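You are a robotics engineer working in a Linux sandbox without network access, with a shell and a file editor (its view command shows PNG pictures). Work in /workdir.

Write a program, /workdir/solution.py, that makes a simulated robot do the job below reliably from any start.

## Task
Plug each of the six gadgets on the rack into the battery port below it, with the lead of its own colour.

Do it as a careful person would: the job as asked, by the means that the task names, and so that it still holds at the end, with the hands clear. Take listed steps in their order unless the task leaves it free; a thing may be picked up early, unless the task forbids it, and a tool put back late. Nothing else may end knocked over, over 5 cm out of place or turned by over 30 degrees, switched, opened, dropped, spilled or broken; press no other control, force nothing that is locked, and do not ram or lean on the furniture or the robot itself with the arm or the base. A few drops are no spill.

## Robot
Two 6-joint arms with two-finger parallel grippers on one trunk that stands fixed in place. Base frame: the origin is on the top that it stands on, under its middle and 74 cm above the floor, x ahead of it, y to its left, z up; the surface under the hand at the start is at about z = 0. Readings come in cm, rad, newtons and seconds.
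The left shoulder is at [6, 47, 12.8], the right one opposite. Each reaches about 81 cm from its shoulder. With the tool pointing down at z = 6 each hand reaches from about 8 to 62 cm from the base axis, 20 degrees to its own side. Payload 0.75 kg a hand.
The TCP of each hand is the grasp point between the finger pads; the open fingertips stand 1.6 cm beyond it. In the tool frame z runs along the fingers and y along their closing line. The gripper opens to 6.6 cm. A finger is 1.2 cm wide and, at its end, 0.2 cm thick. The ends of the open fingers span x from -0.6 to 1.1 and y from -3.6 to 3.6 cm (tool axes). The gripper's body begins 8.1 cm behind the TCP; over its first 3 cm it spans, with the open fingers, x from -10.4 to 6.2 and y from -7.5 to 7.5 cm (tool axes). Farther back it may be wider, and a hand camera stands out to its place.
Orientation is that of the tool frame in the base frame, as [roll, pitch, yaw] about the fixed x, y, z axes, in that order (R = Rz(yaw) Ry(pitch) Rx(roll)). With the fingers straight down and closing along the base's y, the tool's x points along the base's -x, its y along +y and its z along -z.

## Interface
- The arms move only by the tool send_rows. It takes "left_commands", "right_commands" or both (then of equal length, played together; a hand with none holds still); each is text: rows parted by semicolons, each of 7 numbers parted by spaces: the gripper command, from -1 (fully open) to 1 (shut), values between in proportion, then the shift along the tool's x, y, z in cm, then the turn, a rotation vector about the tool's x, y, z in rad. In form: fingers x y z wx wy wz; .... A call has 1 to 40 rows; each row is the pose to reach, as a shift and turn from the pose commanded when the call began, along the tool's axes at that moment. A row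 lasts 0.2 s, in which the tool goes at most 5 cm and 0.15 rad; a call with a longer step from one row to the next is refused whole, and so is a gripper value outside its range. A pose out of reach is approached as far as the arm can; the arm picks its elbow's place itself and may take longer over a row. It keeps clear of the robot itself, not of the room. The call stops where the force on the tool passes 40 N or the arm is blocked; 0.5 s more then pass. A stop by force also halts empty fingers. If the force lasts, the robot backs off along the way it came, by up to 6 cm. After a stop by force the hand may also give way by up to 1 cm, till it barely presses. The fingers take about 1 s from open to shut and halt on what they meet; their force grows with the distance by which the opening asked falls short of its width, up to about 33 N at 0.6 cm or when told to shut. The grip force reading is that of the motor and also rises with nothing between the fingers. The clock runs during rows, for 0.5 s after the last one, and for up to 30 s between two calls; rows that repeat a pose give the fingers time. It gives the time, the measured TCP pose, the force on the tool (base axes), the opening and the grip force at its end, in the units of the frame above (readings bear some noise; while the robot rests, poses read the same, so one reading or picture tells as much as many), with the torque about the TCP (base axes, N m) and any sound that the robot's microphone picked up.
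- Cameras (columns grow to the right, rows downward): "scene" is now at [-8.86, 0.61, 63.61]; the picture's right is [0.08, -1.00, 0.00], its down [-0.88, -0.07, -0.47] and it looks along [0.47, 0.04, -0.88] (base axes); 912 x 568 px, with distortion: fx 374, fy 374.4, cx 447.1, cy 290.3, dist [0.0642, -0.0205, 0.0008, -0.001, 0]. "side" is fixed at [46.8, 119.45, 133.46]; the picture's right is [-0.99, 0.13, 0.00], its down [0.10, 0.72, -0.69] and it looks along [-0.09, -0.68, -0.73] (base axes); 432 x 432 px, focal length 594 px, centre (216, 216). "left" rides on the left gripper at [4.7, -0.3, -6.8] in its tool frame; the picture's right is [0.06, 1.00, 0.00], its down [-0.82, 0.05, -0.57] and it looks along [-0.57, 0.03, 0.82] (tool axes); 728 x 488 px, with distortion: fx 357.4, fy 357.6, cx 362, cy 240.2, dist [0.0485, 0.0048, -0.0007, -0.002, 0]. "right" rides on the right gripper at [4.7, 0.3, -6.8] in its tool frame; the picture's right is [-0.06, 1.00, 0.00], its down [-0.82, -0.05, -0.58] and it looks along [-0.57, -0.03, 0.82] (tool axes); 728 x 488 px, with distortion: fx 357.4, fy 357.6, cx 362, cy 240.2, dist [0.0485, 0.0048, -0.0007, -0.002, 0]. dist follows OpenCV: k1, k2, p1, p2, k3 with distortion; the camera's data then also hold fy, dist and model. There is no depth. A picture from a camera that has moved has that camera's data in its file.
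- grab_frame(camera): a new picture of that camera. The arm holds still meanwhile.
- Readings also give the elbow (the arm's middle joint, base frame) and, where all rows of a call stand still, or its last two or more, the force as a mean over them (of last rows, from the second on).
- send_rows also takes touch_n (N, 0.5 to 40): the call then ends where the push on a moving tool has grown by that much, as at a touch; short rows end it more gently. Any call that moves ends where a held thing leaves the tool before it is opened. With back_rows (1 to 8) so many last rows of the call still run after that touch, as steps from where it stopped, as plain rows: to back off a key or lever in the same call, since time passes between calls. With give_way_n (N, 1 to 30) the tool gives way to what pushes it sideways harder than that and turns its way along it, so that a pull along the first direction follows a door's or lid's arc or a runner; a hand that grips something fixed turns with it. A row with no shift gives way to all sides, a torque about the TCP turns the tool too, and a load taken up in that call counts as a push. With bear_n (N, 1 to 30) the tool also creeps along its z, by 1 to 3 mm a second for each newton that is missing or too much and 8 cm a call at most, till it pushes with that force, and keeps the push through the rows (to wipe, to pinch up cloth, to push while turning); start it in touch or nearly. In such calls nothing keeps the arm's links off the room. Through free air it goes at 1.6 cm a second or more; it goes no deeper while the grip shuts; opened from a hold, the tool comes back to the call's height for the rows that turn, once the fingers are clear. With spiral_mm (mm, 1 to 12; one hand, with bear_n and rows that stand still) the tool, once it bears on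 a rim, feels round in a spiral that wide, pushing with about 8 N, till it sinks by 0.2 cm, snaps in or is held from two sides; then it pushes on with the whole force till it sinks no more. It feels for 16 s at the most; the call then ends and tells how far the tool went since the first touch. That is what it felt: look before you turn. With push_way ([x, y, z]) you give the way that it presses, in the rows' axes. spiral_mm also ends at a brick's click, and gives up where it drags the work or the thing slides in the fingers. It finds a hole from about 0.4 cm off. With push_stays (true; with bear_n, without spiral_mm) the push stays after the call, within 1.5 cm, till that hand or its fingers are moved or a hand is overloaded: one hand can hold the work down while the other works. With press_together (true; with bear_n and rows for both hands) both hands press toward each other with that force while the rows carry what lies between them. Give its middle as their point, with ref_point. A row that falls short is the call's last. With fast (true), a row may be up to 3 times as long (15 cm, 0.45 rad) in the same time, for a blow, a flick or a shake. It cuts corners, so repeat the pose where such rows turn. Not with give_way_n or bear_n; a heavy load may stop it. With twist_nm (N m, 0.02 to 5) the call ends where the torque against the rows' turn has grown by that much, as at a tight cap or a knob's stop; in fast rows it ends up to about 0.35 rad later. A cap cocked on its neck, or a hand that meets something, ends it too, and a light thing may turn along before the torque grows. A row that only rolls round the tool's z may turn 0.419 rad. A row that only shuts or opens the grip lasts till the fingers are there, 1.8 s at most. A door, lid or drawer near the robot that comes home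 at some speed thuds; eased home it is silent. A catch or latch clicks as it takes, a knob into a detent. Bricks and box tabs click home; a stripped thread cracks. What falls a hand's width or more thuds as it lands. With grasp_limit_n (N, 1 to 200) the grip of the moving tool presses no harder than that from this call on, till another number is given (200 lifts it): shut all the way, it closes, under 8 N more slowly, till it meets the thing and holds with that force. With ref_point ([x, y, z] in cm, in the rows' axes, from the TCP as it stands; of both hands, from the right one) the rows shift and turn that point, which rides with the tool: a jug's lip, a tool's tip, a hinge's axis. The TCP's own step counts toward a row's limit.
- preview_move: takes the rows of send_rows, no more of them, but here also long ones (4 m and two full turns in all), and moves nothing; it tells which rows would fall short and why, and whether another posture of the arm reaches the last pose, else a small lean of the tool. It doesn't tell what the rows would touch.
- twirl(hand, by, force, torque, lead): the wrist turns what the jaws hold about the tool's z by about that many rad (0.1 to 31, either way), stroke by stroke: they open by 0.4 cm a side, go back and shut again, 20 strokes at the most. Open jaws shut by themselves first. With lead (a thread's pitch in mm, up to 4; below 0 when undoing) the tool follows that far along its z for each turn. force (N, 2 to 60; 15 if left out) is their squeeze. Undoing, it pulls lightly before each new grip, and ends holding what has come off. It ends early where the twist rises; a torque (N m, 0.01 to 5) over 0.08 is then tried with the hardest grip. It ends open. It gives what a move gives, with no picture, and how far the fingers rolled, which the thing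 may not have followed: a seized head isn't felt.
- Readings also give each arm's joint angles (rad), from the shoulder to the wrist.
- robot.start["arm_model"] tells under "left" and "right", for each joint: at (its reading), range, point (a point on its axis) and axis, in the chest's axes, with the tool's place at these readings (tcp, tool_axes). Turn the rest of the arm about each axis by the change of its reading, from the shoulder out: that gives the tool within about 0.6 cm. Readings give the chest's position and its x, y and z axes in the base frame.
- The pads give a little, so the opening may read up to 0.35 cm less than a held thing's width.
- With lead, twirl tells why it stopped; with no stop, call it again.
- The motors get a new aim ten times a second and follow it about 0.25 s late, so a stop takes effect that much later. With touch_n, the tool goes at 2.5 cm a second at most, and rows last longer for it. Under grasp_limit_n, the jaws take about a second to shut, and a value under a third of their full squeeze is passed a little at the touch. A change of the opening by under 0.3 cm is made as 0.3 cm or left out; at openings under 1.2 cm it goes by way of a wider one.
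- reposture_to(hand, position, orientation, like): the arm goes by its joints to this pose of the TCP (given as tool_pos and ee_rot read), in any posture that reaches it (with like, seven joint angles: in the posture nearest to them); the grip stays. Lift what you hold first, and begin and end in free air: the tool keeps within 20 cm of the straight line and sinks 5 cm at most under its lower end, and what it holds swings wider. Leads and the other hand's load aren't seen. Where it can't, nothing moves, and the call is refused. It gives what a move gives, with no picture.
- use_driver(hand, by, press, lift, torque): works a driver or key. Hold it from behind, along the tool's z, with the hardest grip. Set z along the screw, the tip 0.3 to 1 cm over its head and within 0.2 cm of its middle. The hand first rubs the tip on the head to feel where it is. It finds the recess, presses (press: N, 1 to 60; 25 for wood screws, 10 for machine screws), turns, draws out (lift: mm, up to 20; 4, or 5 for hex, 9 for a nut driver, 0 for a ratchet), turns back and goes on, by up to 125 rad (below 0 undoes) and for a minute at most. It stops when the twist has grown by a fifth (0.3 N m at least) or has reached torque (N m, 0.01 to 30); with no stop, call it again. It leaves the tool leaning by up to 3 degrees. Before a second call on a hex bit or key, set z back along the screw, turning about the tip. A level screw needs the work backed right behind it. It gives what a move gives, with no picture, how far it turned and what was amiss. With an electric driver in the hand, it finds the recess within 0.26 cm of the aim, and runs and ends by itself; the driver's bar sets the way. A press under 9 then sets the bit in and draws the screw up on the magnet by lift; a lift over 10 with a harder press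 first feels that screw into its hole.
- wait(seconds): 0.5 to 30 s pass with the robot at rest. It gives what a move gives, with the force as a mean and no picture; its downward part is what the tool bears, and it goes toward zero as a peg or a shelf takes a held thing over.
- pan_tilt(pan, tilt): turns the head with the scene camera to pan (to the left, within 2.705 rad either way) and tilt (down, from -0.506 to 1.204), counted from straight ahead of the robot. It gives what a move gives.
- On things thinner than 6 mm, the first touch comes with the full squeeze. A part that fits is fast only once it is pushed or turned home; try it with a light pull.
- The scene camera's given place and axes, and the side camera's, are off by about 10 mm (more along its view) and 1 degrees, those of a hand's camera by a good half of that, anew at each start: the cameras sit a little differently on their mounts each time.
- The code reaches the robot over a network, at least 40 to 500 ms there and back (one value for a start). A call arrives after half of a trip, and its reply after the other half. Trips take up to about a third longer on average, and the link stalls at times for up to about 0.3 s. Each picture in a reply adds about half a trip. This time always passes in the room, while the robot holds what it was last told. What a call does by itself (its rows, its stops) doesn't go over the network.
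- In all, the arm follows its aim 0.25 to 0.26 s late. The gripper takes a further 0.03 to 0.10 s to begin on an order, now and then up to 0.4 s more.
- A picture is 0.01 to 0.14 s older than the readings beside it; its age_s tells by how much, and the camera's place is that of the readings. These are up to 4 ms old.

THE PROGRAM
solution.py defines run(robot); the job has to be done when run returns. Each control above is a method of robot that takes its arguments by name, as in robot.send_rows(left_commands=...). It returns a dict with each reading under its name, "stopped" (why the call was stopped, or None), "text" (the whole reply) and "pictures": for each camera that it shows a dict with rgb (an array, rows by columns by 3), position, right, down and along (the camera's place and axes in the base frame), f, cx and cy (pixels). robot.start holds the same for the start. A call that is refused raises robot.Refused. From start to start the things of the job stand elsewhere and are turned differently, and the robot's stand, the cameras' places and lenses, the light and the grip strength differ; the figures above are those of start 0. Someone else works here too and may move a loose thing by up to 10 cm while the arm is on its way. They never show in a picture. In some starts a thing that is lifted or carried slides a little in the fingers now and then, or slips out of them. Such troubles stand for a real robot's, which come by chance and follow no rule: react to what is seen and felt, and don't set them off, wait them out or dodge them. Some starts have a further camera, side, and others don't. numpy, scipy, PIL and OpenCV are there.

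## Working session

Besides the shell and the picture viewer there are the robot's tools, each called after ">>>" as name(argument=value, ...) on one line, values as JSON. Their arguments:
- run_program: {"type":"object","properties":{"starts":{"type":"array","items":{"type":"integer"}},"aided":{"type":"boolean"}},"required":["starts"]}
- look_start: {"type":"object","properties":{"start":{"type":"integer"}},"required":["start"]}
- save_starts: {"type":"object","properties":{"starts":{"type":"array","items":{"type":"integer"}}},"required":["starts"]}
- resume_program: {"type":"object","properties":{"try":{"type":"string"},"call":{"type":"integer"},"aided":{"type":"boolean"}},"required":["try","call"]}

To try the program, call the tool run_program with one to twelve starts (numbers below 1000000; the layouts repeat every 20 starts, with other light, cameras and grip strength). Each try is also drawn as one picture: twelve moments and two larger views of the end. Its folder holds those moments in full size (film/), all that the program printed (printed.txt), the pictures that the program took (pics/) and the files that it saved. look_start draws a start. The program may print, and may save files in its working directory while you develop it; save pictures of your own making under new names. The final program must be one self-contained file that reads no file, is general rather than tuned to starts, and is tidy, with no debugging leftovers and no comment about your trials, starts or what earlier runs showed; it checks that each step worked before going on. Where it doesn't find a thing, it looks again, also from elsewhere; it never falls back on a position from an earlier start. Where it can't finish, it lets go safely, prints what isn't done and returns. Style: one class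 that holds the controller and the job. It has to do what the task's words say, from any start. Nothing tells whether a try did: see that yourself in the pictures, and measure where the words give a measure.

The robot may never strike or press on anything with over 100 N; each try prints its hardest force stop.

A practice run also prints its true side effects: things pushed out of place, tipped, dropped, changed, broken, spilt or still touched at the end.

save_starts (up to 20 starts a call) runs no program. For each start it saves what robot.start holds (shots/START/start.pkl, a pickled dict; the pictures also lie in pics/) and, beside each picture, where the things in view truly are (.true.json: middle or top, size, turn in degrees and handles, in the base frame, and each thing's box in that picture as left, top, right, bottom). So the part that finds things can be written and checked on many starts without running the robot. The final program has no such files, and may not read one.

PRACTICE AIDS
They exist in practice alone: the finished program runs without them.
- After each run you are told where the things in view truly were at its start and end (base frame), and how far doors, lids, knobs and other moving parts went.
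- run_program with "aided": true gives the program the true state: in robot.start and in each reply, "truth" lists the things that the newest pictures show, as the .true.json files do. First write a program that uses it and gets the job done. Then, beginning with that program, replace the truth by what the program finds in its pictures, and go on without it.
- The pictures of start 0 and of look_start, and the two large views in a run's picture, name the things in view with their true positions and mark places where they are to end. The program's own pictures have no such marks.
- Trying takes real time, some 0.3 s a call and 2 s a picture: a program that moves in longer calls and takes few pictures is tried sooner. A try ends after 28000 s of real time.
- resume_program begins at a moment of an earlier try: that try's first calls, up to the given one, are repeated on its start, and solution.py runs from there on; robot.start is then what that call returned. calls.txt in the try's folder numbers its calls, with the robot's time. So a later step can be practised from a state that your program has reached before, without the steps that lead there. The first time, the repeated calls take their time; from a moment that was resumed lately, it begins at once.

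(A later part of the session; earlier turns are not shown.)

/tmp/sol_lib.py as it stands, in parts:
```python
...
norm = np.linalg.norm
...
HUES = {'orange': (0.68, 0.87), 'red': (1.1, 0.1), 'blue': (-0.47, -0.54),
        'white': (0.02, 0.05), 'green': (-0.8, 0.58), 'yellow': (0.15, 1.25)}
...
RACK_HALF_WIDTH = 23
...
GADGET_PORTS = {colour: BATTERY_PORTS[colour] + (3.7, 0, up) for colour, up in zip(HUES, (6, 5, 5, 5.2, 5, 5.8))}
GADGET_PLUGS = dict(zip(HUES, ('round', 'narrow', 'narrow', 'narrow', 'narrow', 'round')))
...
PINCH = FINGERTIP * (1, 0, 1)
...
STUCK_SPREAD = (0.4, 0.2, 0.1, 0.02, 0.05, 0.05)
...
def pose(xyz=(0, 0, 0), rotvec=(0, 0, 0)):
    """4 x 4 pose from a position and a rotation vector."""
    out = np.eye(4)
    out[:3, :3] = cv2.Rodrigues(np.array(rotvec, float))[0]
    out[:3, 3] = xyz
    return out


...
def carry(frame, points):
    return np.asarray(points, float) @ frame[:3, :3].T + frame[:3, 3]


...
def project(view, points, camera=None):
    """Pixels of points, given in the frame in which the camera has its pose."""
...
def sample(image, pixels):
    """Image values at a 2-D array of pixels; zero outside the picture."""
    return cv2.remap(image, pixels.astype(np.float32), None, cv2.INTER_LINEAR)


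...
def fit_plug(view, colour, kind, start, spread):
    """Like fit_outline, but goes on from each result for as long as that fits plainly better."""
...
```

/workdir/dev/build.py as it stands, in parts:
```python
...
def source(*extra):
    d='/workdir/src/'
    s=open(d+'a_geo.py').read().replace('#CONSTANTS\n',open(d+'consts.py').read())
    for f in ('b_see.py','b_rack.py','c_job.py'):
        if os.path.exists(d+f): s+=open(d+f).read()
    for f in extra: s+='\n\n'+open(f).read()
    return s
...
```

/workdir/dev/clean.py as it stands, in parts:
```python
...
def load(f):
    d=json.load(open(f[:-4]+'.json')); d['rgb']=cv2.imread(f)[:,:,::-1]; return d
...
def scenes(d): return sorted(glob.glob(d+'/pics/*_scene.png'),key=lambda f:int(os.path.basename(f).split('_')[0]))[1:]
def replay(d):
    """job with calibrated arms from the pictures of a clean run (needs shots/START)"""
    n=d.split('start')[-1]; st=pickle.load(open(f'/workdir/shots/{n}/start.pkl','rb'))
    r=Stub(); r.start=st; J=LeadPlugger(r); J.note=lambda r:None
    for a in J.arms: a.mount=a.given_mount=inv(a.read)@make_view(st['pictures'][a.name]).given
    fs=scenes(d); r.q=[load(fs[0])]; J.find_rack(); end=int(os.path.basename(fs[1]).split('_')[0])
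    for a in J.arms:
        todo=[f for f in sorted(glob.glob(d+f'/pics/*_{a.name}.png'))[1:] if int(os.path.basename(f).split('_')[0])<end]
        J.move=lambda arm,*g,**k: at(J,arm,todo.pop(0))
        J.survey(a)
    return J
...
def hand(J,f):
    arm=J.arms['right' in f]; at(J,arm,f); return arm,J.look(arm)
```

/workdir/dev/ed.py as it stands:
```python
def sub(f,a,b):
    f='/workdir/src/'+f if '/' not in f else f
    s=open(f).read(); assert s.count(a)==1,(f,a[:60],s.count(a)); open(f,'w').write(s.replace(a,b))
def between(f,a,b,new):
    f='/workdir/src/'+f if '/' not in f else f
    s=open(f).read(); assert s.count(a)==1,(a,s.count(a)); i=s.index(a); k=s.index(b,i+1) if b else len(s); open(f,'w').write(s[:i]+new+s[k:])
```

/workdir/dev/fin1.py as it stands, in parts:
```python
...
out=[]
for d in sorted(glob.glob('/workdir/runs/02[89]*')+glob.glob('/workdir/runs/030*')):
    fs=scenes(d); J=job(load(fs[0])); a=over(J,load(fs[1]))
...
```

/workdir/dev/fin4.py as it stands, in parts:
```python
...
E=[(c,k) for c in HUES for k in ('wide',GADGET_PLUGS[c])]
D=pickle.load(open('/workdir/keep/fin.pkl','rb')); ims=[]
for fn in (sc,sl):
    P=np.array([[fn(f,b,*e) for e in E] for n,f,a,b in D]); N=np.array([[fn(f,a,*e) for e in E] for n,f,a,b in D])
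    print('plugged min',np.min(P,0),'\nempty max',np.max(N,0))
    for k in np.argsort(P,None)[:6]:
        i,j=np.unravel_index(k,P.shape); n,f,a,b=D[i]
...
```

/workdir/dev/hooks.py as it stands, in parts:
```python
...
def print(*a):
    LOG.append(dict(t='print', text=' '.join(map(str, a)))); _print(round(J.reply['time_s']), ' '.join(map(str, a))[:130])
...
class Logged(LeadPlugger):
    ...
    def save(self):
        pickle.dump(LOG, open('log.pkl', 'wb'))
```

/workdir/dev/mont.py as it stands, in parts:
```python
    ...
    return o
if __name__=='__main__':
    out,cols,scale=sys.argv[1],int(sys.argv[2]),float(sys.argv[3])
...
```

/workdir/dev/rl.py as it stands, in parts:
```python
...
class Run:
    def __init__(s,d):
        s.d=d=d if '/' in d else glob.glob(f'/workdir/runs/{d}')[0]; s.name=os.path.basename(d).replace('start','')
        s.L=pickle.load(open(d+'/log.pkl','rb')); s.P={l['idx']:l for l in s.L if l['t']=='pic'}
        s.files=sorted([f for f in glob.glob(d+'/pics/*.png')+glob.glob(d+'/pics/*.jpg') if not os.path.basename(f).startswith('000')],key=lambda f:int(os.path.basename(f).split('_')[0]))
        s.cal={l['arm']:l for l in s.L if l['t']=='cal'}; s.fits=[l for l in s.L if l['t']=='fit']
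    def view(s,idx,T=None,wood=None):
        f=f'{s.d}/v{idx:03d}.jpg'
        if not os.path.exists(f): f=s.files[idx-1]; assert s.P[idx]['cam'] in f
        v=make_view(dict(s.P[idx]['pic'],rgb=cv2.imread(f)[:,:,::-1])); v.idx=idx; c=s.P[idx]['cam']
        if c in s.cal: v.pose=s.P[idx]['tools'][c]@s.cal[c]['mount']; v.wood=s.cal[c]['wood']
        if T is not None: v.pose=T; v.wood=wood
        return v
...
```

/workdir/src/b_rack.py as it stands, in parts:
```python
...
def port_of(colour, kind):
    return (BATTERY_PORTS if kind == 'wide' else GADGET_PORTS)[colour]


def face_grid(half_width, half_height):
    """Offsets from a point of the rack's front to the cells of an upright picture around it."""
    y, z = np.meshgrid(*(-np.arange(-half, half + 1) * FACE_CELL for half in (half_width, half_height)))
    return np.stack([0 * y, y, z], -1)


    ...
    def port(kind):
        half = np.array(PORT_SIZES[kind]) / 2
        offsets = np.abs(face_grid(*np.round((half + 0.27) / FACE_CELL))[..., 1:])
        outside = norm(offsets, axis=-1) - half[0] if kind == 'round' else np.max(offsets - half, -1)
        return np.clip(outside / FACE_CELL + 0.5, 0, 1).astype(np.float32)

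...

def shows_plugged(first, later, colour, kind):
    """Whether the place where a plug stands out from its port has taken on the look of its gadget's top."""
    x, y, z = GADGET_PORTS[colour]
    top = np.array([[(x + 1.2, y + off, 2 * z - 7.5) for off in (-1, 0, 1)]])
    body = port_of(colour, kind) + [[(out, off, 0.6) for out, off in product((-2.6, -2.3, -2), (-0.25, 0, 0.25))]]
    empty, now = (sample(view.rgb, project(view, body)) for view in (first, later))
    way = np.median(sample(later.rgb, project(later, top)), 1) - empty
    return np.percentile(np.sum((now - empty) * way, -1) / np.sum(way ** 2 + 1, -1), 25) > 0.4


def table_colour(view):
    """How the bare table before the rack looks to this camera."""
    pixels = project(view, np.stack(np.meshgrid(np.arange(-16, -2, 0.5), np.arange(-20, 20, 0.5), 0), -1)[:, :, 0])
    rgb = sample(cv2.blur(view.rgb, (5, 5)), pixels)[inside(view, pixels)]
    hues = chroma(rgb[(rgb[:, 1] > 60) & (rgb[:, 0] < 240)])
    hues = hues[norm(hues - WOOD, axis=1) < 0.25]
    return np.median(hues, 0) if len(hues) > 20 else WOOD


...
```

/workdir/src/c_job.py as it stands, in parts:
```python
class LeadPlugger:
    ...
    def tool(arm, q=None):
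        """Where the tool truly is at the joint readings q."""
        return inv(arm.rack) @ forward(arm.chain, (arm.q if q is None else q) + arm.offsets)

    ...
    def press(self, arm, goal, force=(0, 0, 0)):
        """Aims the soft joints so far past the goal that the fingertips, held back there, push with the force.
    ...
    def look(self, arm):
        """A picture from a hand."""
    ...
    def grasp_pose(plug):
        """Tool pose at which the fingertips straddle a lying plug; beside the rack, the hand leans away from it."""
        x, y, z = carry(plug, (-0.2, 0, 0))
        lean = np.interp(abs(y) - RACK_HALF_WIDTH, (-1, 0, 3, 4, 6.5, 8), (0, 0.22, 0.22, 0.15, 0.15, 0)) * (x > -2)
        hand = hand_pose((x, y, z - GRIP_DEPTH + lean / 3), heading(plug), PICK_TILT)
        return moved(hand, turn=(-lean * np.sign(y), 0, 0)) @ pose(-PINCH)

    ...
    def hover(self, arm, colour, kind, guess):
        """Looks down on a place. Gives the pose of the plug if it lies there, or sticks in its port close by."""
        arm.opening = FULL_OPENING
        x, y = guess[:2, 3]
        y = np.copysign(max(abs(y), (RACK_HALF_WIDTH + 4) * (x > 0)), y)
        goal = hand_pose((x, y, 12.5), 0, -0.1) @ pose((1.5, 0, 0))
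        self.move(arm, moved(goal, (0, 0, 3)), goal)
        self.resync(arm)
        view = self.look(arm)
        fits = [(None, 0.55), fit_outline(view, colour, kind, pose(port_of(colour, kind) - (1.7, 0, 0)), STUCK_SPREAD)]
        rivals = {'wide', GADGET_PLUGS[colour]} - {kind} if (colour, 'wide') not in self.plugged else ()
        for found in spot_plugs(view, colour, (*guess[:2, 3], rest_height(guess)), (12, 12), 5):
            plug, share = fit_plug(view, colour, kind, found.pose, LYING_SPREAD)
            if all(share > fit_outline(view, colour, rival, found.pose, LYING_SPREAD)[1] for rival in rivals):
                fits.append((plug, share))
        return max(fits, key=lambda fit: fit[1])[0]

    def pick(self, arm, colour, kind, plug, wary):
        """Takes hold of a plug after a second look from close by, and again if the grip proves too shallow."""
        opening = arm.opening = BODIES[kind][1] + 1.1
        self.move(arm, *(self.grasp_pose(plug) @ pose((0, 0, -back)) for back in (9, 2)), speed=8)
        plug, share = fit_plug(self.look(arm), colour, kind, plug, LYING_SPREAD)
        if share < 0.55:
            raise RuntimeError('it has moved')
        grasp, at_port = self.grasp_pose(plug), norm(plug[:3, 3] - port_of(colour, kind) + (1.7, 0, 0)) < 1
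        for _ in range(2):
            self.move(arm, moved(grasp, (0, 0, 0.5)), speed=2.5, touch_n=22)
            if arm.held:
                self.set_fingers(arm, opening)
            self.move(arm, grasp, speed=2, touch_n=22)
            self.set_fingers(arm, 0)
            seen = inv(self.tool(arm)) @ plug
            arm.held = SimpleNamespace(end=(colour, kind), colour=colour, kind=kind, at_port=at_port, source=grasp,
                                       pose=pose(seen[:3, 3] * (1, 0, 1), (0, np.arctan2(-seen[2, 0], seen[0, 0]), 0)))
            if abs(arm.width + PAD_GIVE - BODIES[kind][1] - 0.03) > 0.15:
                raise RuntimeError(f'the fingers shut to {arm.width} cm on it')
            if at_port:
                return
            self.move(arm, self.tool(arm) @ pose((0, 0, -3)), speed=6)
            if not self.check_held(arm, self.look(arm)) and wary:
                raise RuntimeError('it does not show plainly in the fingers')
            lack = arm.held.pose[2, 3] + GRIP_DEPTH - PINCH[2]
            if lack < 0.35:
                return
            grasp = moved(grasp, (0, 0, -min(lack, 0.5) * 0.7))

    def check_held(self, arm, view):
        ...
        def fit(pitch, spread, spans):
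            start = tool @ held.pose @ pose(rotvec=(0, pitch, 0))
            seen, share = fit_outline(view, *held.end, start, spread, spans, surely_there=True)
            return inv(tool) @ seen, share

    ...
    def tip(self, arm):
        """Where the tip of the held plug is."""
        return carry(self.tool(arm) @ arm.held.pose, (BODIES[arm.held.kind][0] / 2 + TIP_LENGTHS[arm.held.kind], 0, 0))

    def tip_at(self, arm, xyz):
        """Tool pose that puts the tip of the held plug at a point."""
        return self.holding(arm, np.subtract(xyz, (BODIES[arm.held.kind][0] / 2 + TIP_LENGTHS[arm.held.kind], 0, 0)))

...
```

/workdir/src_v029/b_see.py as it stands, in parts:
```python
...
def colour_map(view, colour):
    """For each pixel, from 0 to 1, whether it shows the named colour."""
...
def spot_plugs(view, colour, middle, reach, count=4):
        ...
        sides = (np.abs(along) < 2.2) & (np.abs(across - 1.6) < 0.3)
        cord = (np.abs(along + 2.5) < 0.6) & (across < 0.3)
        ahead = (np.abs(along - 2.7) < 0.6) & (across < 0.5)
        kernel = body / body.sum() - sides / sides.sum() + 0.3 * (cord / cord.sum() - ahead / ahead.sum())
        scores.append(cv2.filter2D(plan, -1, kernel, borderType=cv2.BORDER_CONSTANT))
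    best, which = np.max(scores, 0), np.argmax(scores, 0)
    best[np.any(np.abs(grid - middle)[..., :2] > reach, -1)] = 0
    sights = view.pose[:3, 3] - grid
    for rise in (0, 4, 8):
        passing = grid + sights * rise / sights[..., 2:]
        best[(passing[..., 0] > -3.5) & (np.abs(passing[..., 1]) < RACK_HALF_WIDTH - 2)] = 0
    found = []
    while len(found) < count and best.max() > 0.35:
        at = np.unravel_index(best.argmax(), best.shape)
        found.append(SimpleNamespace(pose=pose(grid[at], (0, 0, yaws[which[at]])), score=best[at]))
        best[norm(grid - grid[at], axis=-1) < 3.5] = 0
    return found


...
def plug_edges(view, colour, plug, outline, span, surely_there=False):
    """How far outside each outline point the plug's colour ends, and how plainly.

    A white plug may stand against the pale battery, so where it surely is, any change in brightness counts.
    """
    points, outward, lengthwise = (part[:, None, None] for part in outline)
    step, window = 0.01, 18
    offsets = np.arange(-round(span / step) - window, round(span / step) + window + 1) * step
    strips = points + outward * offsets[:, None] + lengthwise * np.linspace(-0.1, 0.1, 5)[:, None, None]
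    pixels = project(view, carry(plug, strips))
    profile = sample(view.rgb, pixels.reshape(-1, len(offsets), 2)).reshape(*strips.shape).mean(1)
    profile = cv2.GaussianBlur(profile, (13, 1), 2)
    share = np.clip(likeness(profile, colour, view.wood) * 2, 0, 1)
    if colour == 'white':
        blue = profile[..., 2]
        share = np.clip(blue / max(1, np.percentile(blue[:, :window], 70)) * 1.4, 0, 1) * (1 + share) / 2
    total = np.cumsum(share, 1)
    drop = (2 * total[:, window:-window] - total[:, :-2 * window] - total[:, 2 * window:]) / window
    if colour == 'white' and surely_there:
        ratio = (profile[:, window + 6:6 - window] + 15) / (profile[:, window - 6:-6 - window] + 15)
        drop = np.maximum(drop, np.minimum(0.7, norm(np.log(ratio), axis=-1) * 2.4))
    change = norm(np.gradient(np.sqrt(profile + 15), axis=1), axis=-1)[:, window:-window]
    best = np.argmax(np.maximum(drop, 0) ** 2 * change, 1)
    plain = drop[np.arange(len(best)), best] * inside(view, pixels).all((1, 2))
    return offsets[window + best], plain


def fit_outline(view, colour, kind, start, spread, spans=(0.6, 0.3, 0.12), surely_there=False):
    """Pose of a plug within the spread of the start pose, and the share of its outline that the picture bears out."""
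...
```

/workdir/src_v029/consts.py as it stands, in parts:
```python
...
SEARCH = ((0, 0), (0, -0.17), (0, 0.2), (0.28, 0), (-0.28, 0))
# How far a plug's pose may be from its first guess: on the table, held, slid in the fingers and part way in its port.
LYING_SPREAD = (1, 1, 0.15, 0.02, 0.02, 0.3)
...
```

View /workdir/pics/h.png

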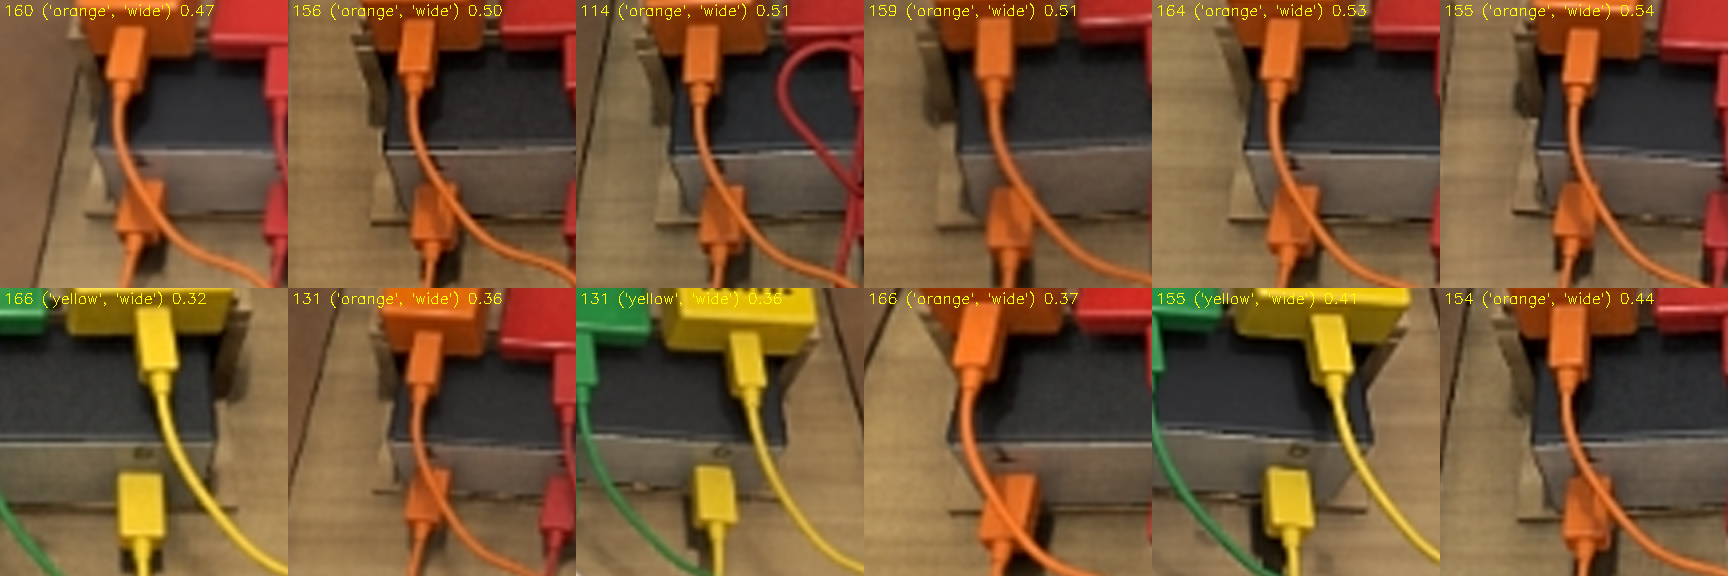

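```bash
cd /workdir/dev && python3 - <<'EOF'
from ed import *
between('b_rack.py','def shows_plugged(','def table_colour(','''def shows_plugged(first, later, colour, kind):
    """Whether the place where a plug stands out from its port, empty in the first picture, shows it in the later one.

    Glare takes the colour out of a plug, so the look of its gadget's top counts as well.
    """
    x, y, z = GADGET_PORTS[colour]
    top = np.array([[(x + 1.2, y + off, 2 * z - 7.5) for off in (-1, 0, 1)]])
    body = port_of(colour, kind) + [[(out, off, 0.6) for out, off in product((-2.6, -2.3, -2), (-0.25, 0, 0.25))]]
    empty, now = (sample(view.rgb, project(view, body)) for view in (first, later))
    way = np.median(sample(later.rgb, project(later, top)), 1) - empty
    like_gadget = np.sum((now - empty) * way, -1) / np.sum(way ** 2 + 1, -1)
    coloured = sample(colour_map(later, colour), project(later, body)) * (colour != 'white')
    return np.mean((like_gadget > 0.4) | (coloured > 0.7)) > 0.6


''')
sub('b_see.py',"""    for rise in (0, 4, 8):
        passing = grid + sights * rise / sights[..., 2:]
        best[(passing[..., 0] > -3.5) & (np.abs(passing[..., 1]) < RACK_HALF_WIDTH - 2)] = 0
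""","""    for rise, inset in ((0, 0.5), (4, 2), (8, 2)):
        passing = grid + sights * rise / sights[..., 2:]
        best[(passing[..., 0] > -3.5) & (np.abs(passing[..., 1]) < RACK_HALF_WIDTH - inset)] = 0
""")
sub('b_see.py',"if colour == 'white' and surely_there:","if by_brightness:")
s=open('/workdir/src/b_see.py').read().replace('surely_there','by_brightness'); open('/workdir/src/b_see.py','w').write(s)
sub('b_see.py',"A white plug may stand against the pale battery, so where it surely is, any change in brightness counts.","By brightness, any change counts: for a plug that stands against something of its own colour.")
sub('c_job.py',"surely_there=True","by_brightness=held.colour == 'white'")
EOF
cat > fin5.py <<'EOF'
from clean import *
import inspect
exec(inspect.getsource(shows_plugged).rsplit(' > ',1)[0].replace('shows_plugged','sc'))
E=[(c,k) for c in HUES for k in ('wide',GADGET_PLUGS[c])]
D=pickle.load(open('/workdir/keep/fin.pkl','rb'))
P=np.array([[sc(f,b,*e) for e in E] for n,f,a,b in D]); N=np.array([[sc(f,a,*e) for e in E] for n,f,a,b in D])
print('plugged min',np.min(P,0),'\nempty max',np.max(N,0))
EOF
python3 fin5.py
cat > stuck.py <<'EOF'
from clean import *
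from multiprocessing import Pool
E=[(c,k) for c in HUES for k in ('wide',GADGET_PLUGS[c])]
def one(d):
    cv2.setNumThreads(1); J=replay(d); out=[]; num=lambda f:int(os.path.basename(f).split('_')[0])
    fs=sorted(glob.glob(d+'/pics/*.png'),key=num); begin=num(scenes(d)[1]); last={}; views=[]
    for f in fs:
        if num(f)<=begin or 'scene' in f: continue
        a,v=hand(J,f); p=carry(J.tool(a),PINCH); views.append((f,v,p))
        for e in E:
            if norm(p-port_of(*e)+(4.8,0,0))<1.5: last[e]=num(f)
    for f,v,p in views:
        for e in E:
            o=p-port_of(*e)
            if 10<p[2]<12 and abs(o[1])<8 and -14<o[0]<-3 and (num(f)>last[e] or e[0]!='yellow' or '4193' not in d):
                st=pose(port_of(*e)-(1.7,0,0))
                out.append((f,e,num(f)>last[e],o,[fit_outline(v,*e,st,STUCK_SPREAD,by_brightness=b)[1] for b in (False,True)]))
    return out
if __name__=='__main__':
    ds=[d for d in sorted(glob.glob('/workdir/runs/029*')+glob.glob('/workdir/runs/030*')) if os.path.exists('/workdir/shots/'+d.split('start')[-1])]
    R=sum(Pool(4).map(one,ds),[]); pickle.dump(R,open('/tmp/stuck.pkl','wb'))
    for e in E:
        for t in (True,False):
            S=np.array([r[4] for r in R if r[1]==e and r[2]==t])
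            if len(S): print(e,t,len(S),'colour',np.percentile(S[:,0],(0,10,50,90,100)),'bright',np.percentile(S[:,1],(0,10,50,90,100)))
EOF
time OMP_NUM_THREADS=1 OPENBLAS_NUM_THREADS=1 python3 stuck.py
```

```text
plugged min [1. 1. 1. 1. 1. 1. 1. 1. 1. 1. 1. 1.] 
empty max [0. 0. 0. 0. 0. 0. 0. 0. 0. 0. 0. 0.]
('orange', 'wide') True 38 colour [0.83 0.86 0.9  0.94 0.95] bright [0.88 0.9  0.95 0.97 0.97]
('orange', 'wide') False 8 colour [0. 0. 0. 0. 0.] bright [0.4  0.41 0.5  0.63 0.64]
('orange', 'round') True 21 colour [0.26 0.26 0.29 0.33 0.48] bright [0.83 0.9  0.93 0.94 0.95]
('orange', 'round') False 8 colour [0.   0.   0.09 0.23 0.23] bright [0.47 0.48 0.52 0.56 0.59]
('red', 'wide') True 38 colour [0.35 0.55 0.78 0.96 0.97] bright [0.42 0.49 0.76 0.93 0.94]
('red', 'wide') False 27 colour [0. 0. 0. 0. 0.] bright [0.24 0.4  0.47 0.55 0.63]
('red', 'narrow') True 21 colour [0.   0.29 0.4  0.53 0.56] bright [0.6  0.66 0.78 0.85 0.86]
('red', 'narrow') False 27 colour [0. 0. 0. 0. 0.] bright [0.3  0.34 0.55 0.63 0.72]
('blue', 'wide') True 10 colour [0.36 0.36 0.62 0.81 0.9 ] bright [0.43 0.45 0.6  0.85 0.86]
('blue', 'wide') False 28 colour [0. 0. 0. 0. 0.] bright [0.28 0.3  0.4  0.58 0.65]
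('blue', 'narrow') True 10 colour [0.33 0.34 0.52 0.57 0.57] bright [0.61 0.62 0.8  0.93 0.94]
('blue', 'narrow') False 28 colour [0. 0. 0. 0. 0.] bright [0.31 0.35 0.49 0.63 0.68]
('white', 'wide') True 5 colour [0.63 0.65 0.69 0.83 0.86] bright [0.61 0.68 0.83 0.91 0.91]
('white', 'wide') False 20 colour [0.   0.   0.   0.04 0.55] bright [0.23 0.25 0.37 0.49 0.59]
('white', 'narrow') True 5 colour [0.63 0.7  0.81 0.83 0.83] bright [0.92 0.92 0.93 0.94 0.95]
('white', 'narrow') False 22 colour [0.   0.   0.   0.17 0.24] bright [0.26 0.36 0.42 0.56 0.59]
('green', 'wide') True 18 colour [0.21 0.32 0.43 0.74 0.94] bright [0.46 0.48 0.62 0.76 0.78]
('green', 'wide') False 10 colour [0. 0. 0. 0. 0.] bright [0.29 0.29 0.4  0.47 0.6 ]
('green', 'narrow') True 5 colour [0.   0.   0.41 0.42 0.42] bright [0.33 0.41 0.59 0.67 0.69]
('green', 'narrow') False 12 colour [0. 0. 0. 0. 0.] bright [0.33 0.33 0.5  0.65 0.67]
('yellow', 'wide') True 21 colour [0.69 0.77 0.91 0.96 0.97] bright [0.78 0.79 0.95 0.97 0.99]
('yellow', 'round') True 10 colour [0.   0.   0.41 0.51 0.55] bright [0.41 0.61 0.95 0.96 0.96]
real	0m58.196s
user	1m30.367s
sys	0m6.143s
```

```bash
cd /workdir/dev && python3 - <<'EOF'
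from ed import *
sub('b_rack.py','''def face_grid(''','''def fit_stuck(view, colour, kind):
    """Like fit_outline, for a plug that may stick in its port. A gadget behind it hides most of its colour's edge."""
    start = pose(port_of(colour, kind) - STUCK_OUT)
    plug, share = fit_outline(view, colour, kind, start, STUCK_SPREAD)
    if kind == 'wide' or share < 0.2:
        return plug, share
    plug, share = fit_outline(view, colour, kind, start, STUCK_SPREAD, by_brightness=True)
    return plug, share - 0.1


def face_grid(''')
sub('consts.py','''# How far a plug's pose may be''','''# Where the middle of a plug is, counted back from its port, when it sticks part way in.
STUCK_OUT = np.array([1.7, 0, 0])
# How far a plug's pose may be''')
sub('c_job.py',"fit_outline(view, colour, kind, pose(port_of(colour, kind) - (1.7, 0, 0)), STUCK_SPREAD)]","fit_stuck(view, colour, kind)]")
sub('c_job.py','''        plug, share = fit_plug(self.look(arm), colour, kind, plug, LYING_SPREAD)
        if share < 0.55:
            raise RuntimeError('it has moved')
        grasp, at_port = self.grasp_pose(plug), norm(plug[:3, 3] - port_of(colour, kind) + (1.7, 0, 0)) < 1
''','''        view, at_port = self.look(arm), norm(plug[:3, 3] - port_of(colour, kind) + STUCK_OUT) < 1
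        plug, share = fit_stuck(view, colour, kind) if at_port else fit_plug(view, colour, kind, plug, LYING_SPREAD)
        if share < 0.55:
            raise RuntimeError('it has moved')
        grasp = self.grasp_pose(plug)
''')
EOF
cat > inject4.py <<'EOF'
class Halfway(Logged):
    todo = None
    def push_home(self, arm, port):
        if self.todo is None: self.todo = {list(HUES)[int(abs(self.robot.start['left_tool_pos'][1] * 100)) % 6]}
        if arm.held.kind != 'wide' and arm.held.colour in self.todo:
            self.todo.clear(); off = self.tip(arm) - port
            self.press(arm, pose(port) @ self.tip_at(arm, (max(off[0], 0) + 0.25, *off[1:] / 2)), (4, 0, 0)); self.press(arm, self.tool(arm))
            if arm.held.end not in self.plugged: raise RuntimeError(f'LET GO at depth {(self.tip(arm) - port)[0]:.2f}')
        return super().push_home(arm, port)
def run(robot):
    global J
    J = Halfway(robot)
    try: J.run()
    finally: J.save()
EOF
cd /workdir && python3 dev/build.py dev/hooks.py dev/inject4.py
```

```text
(no output)
```

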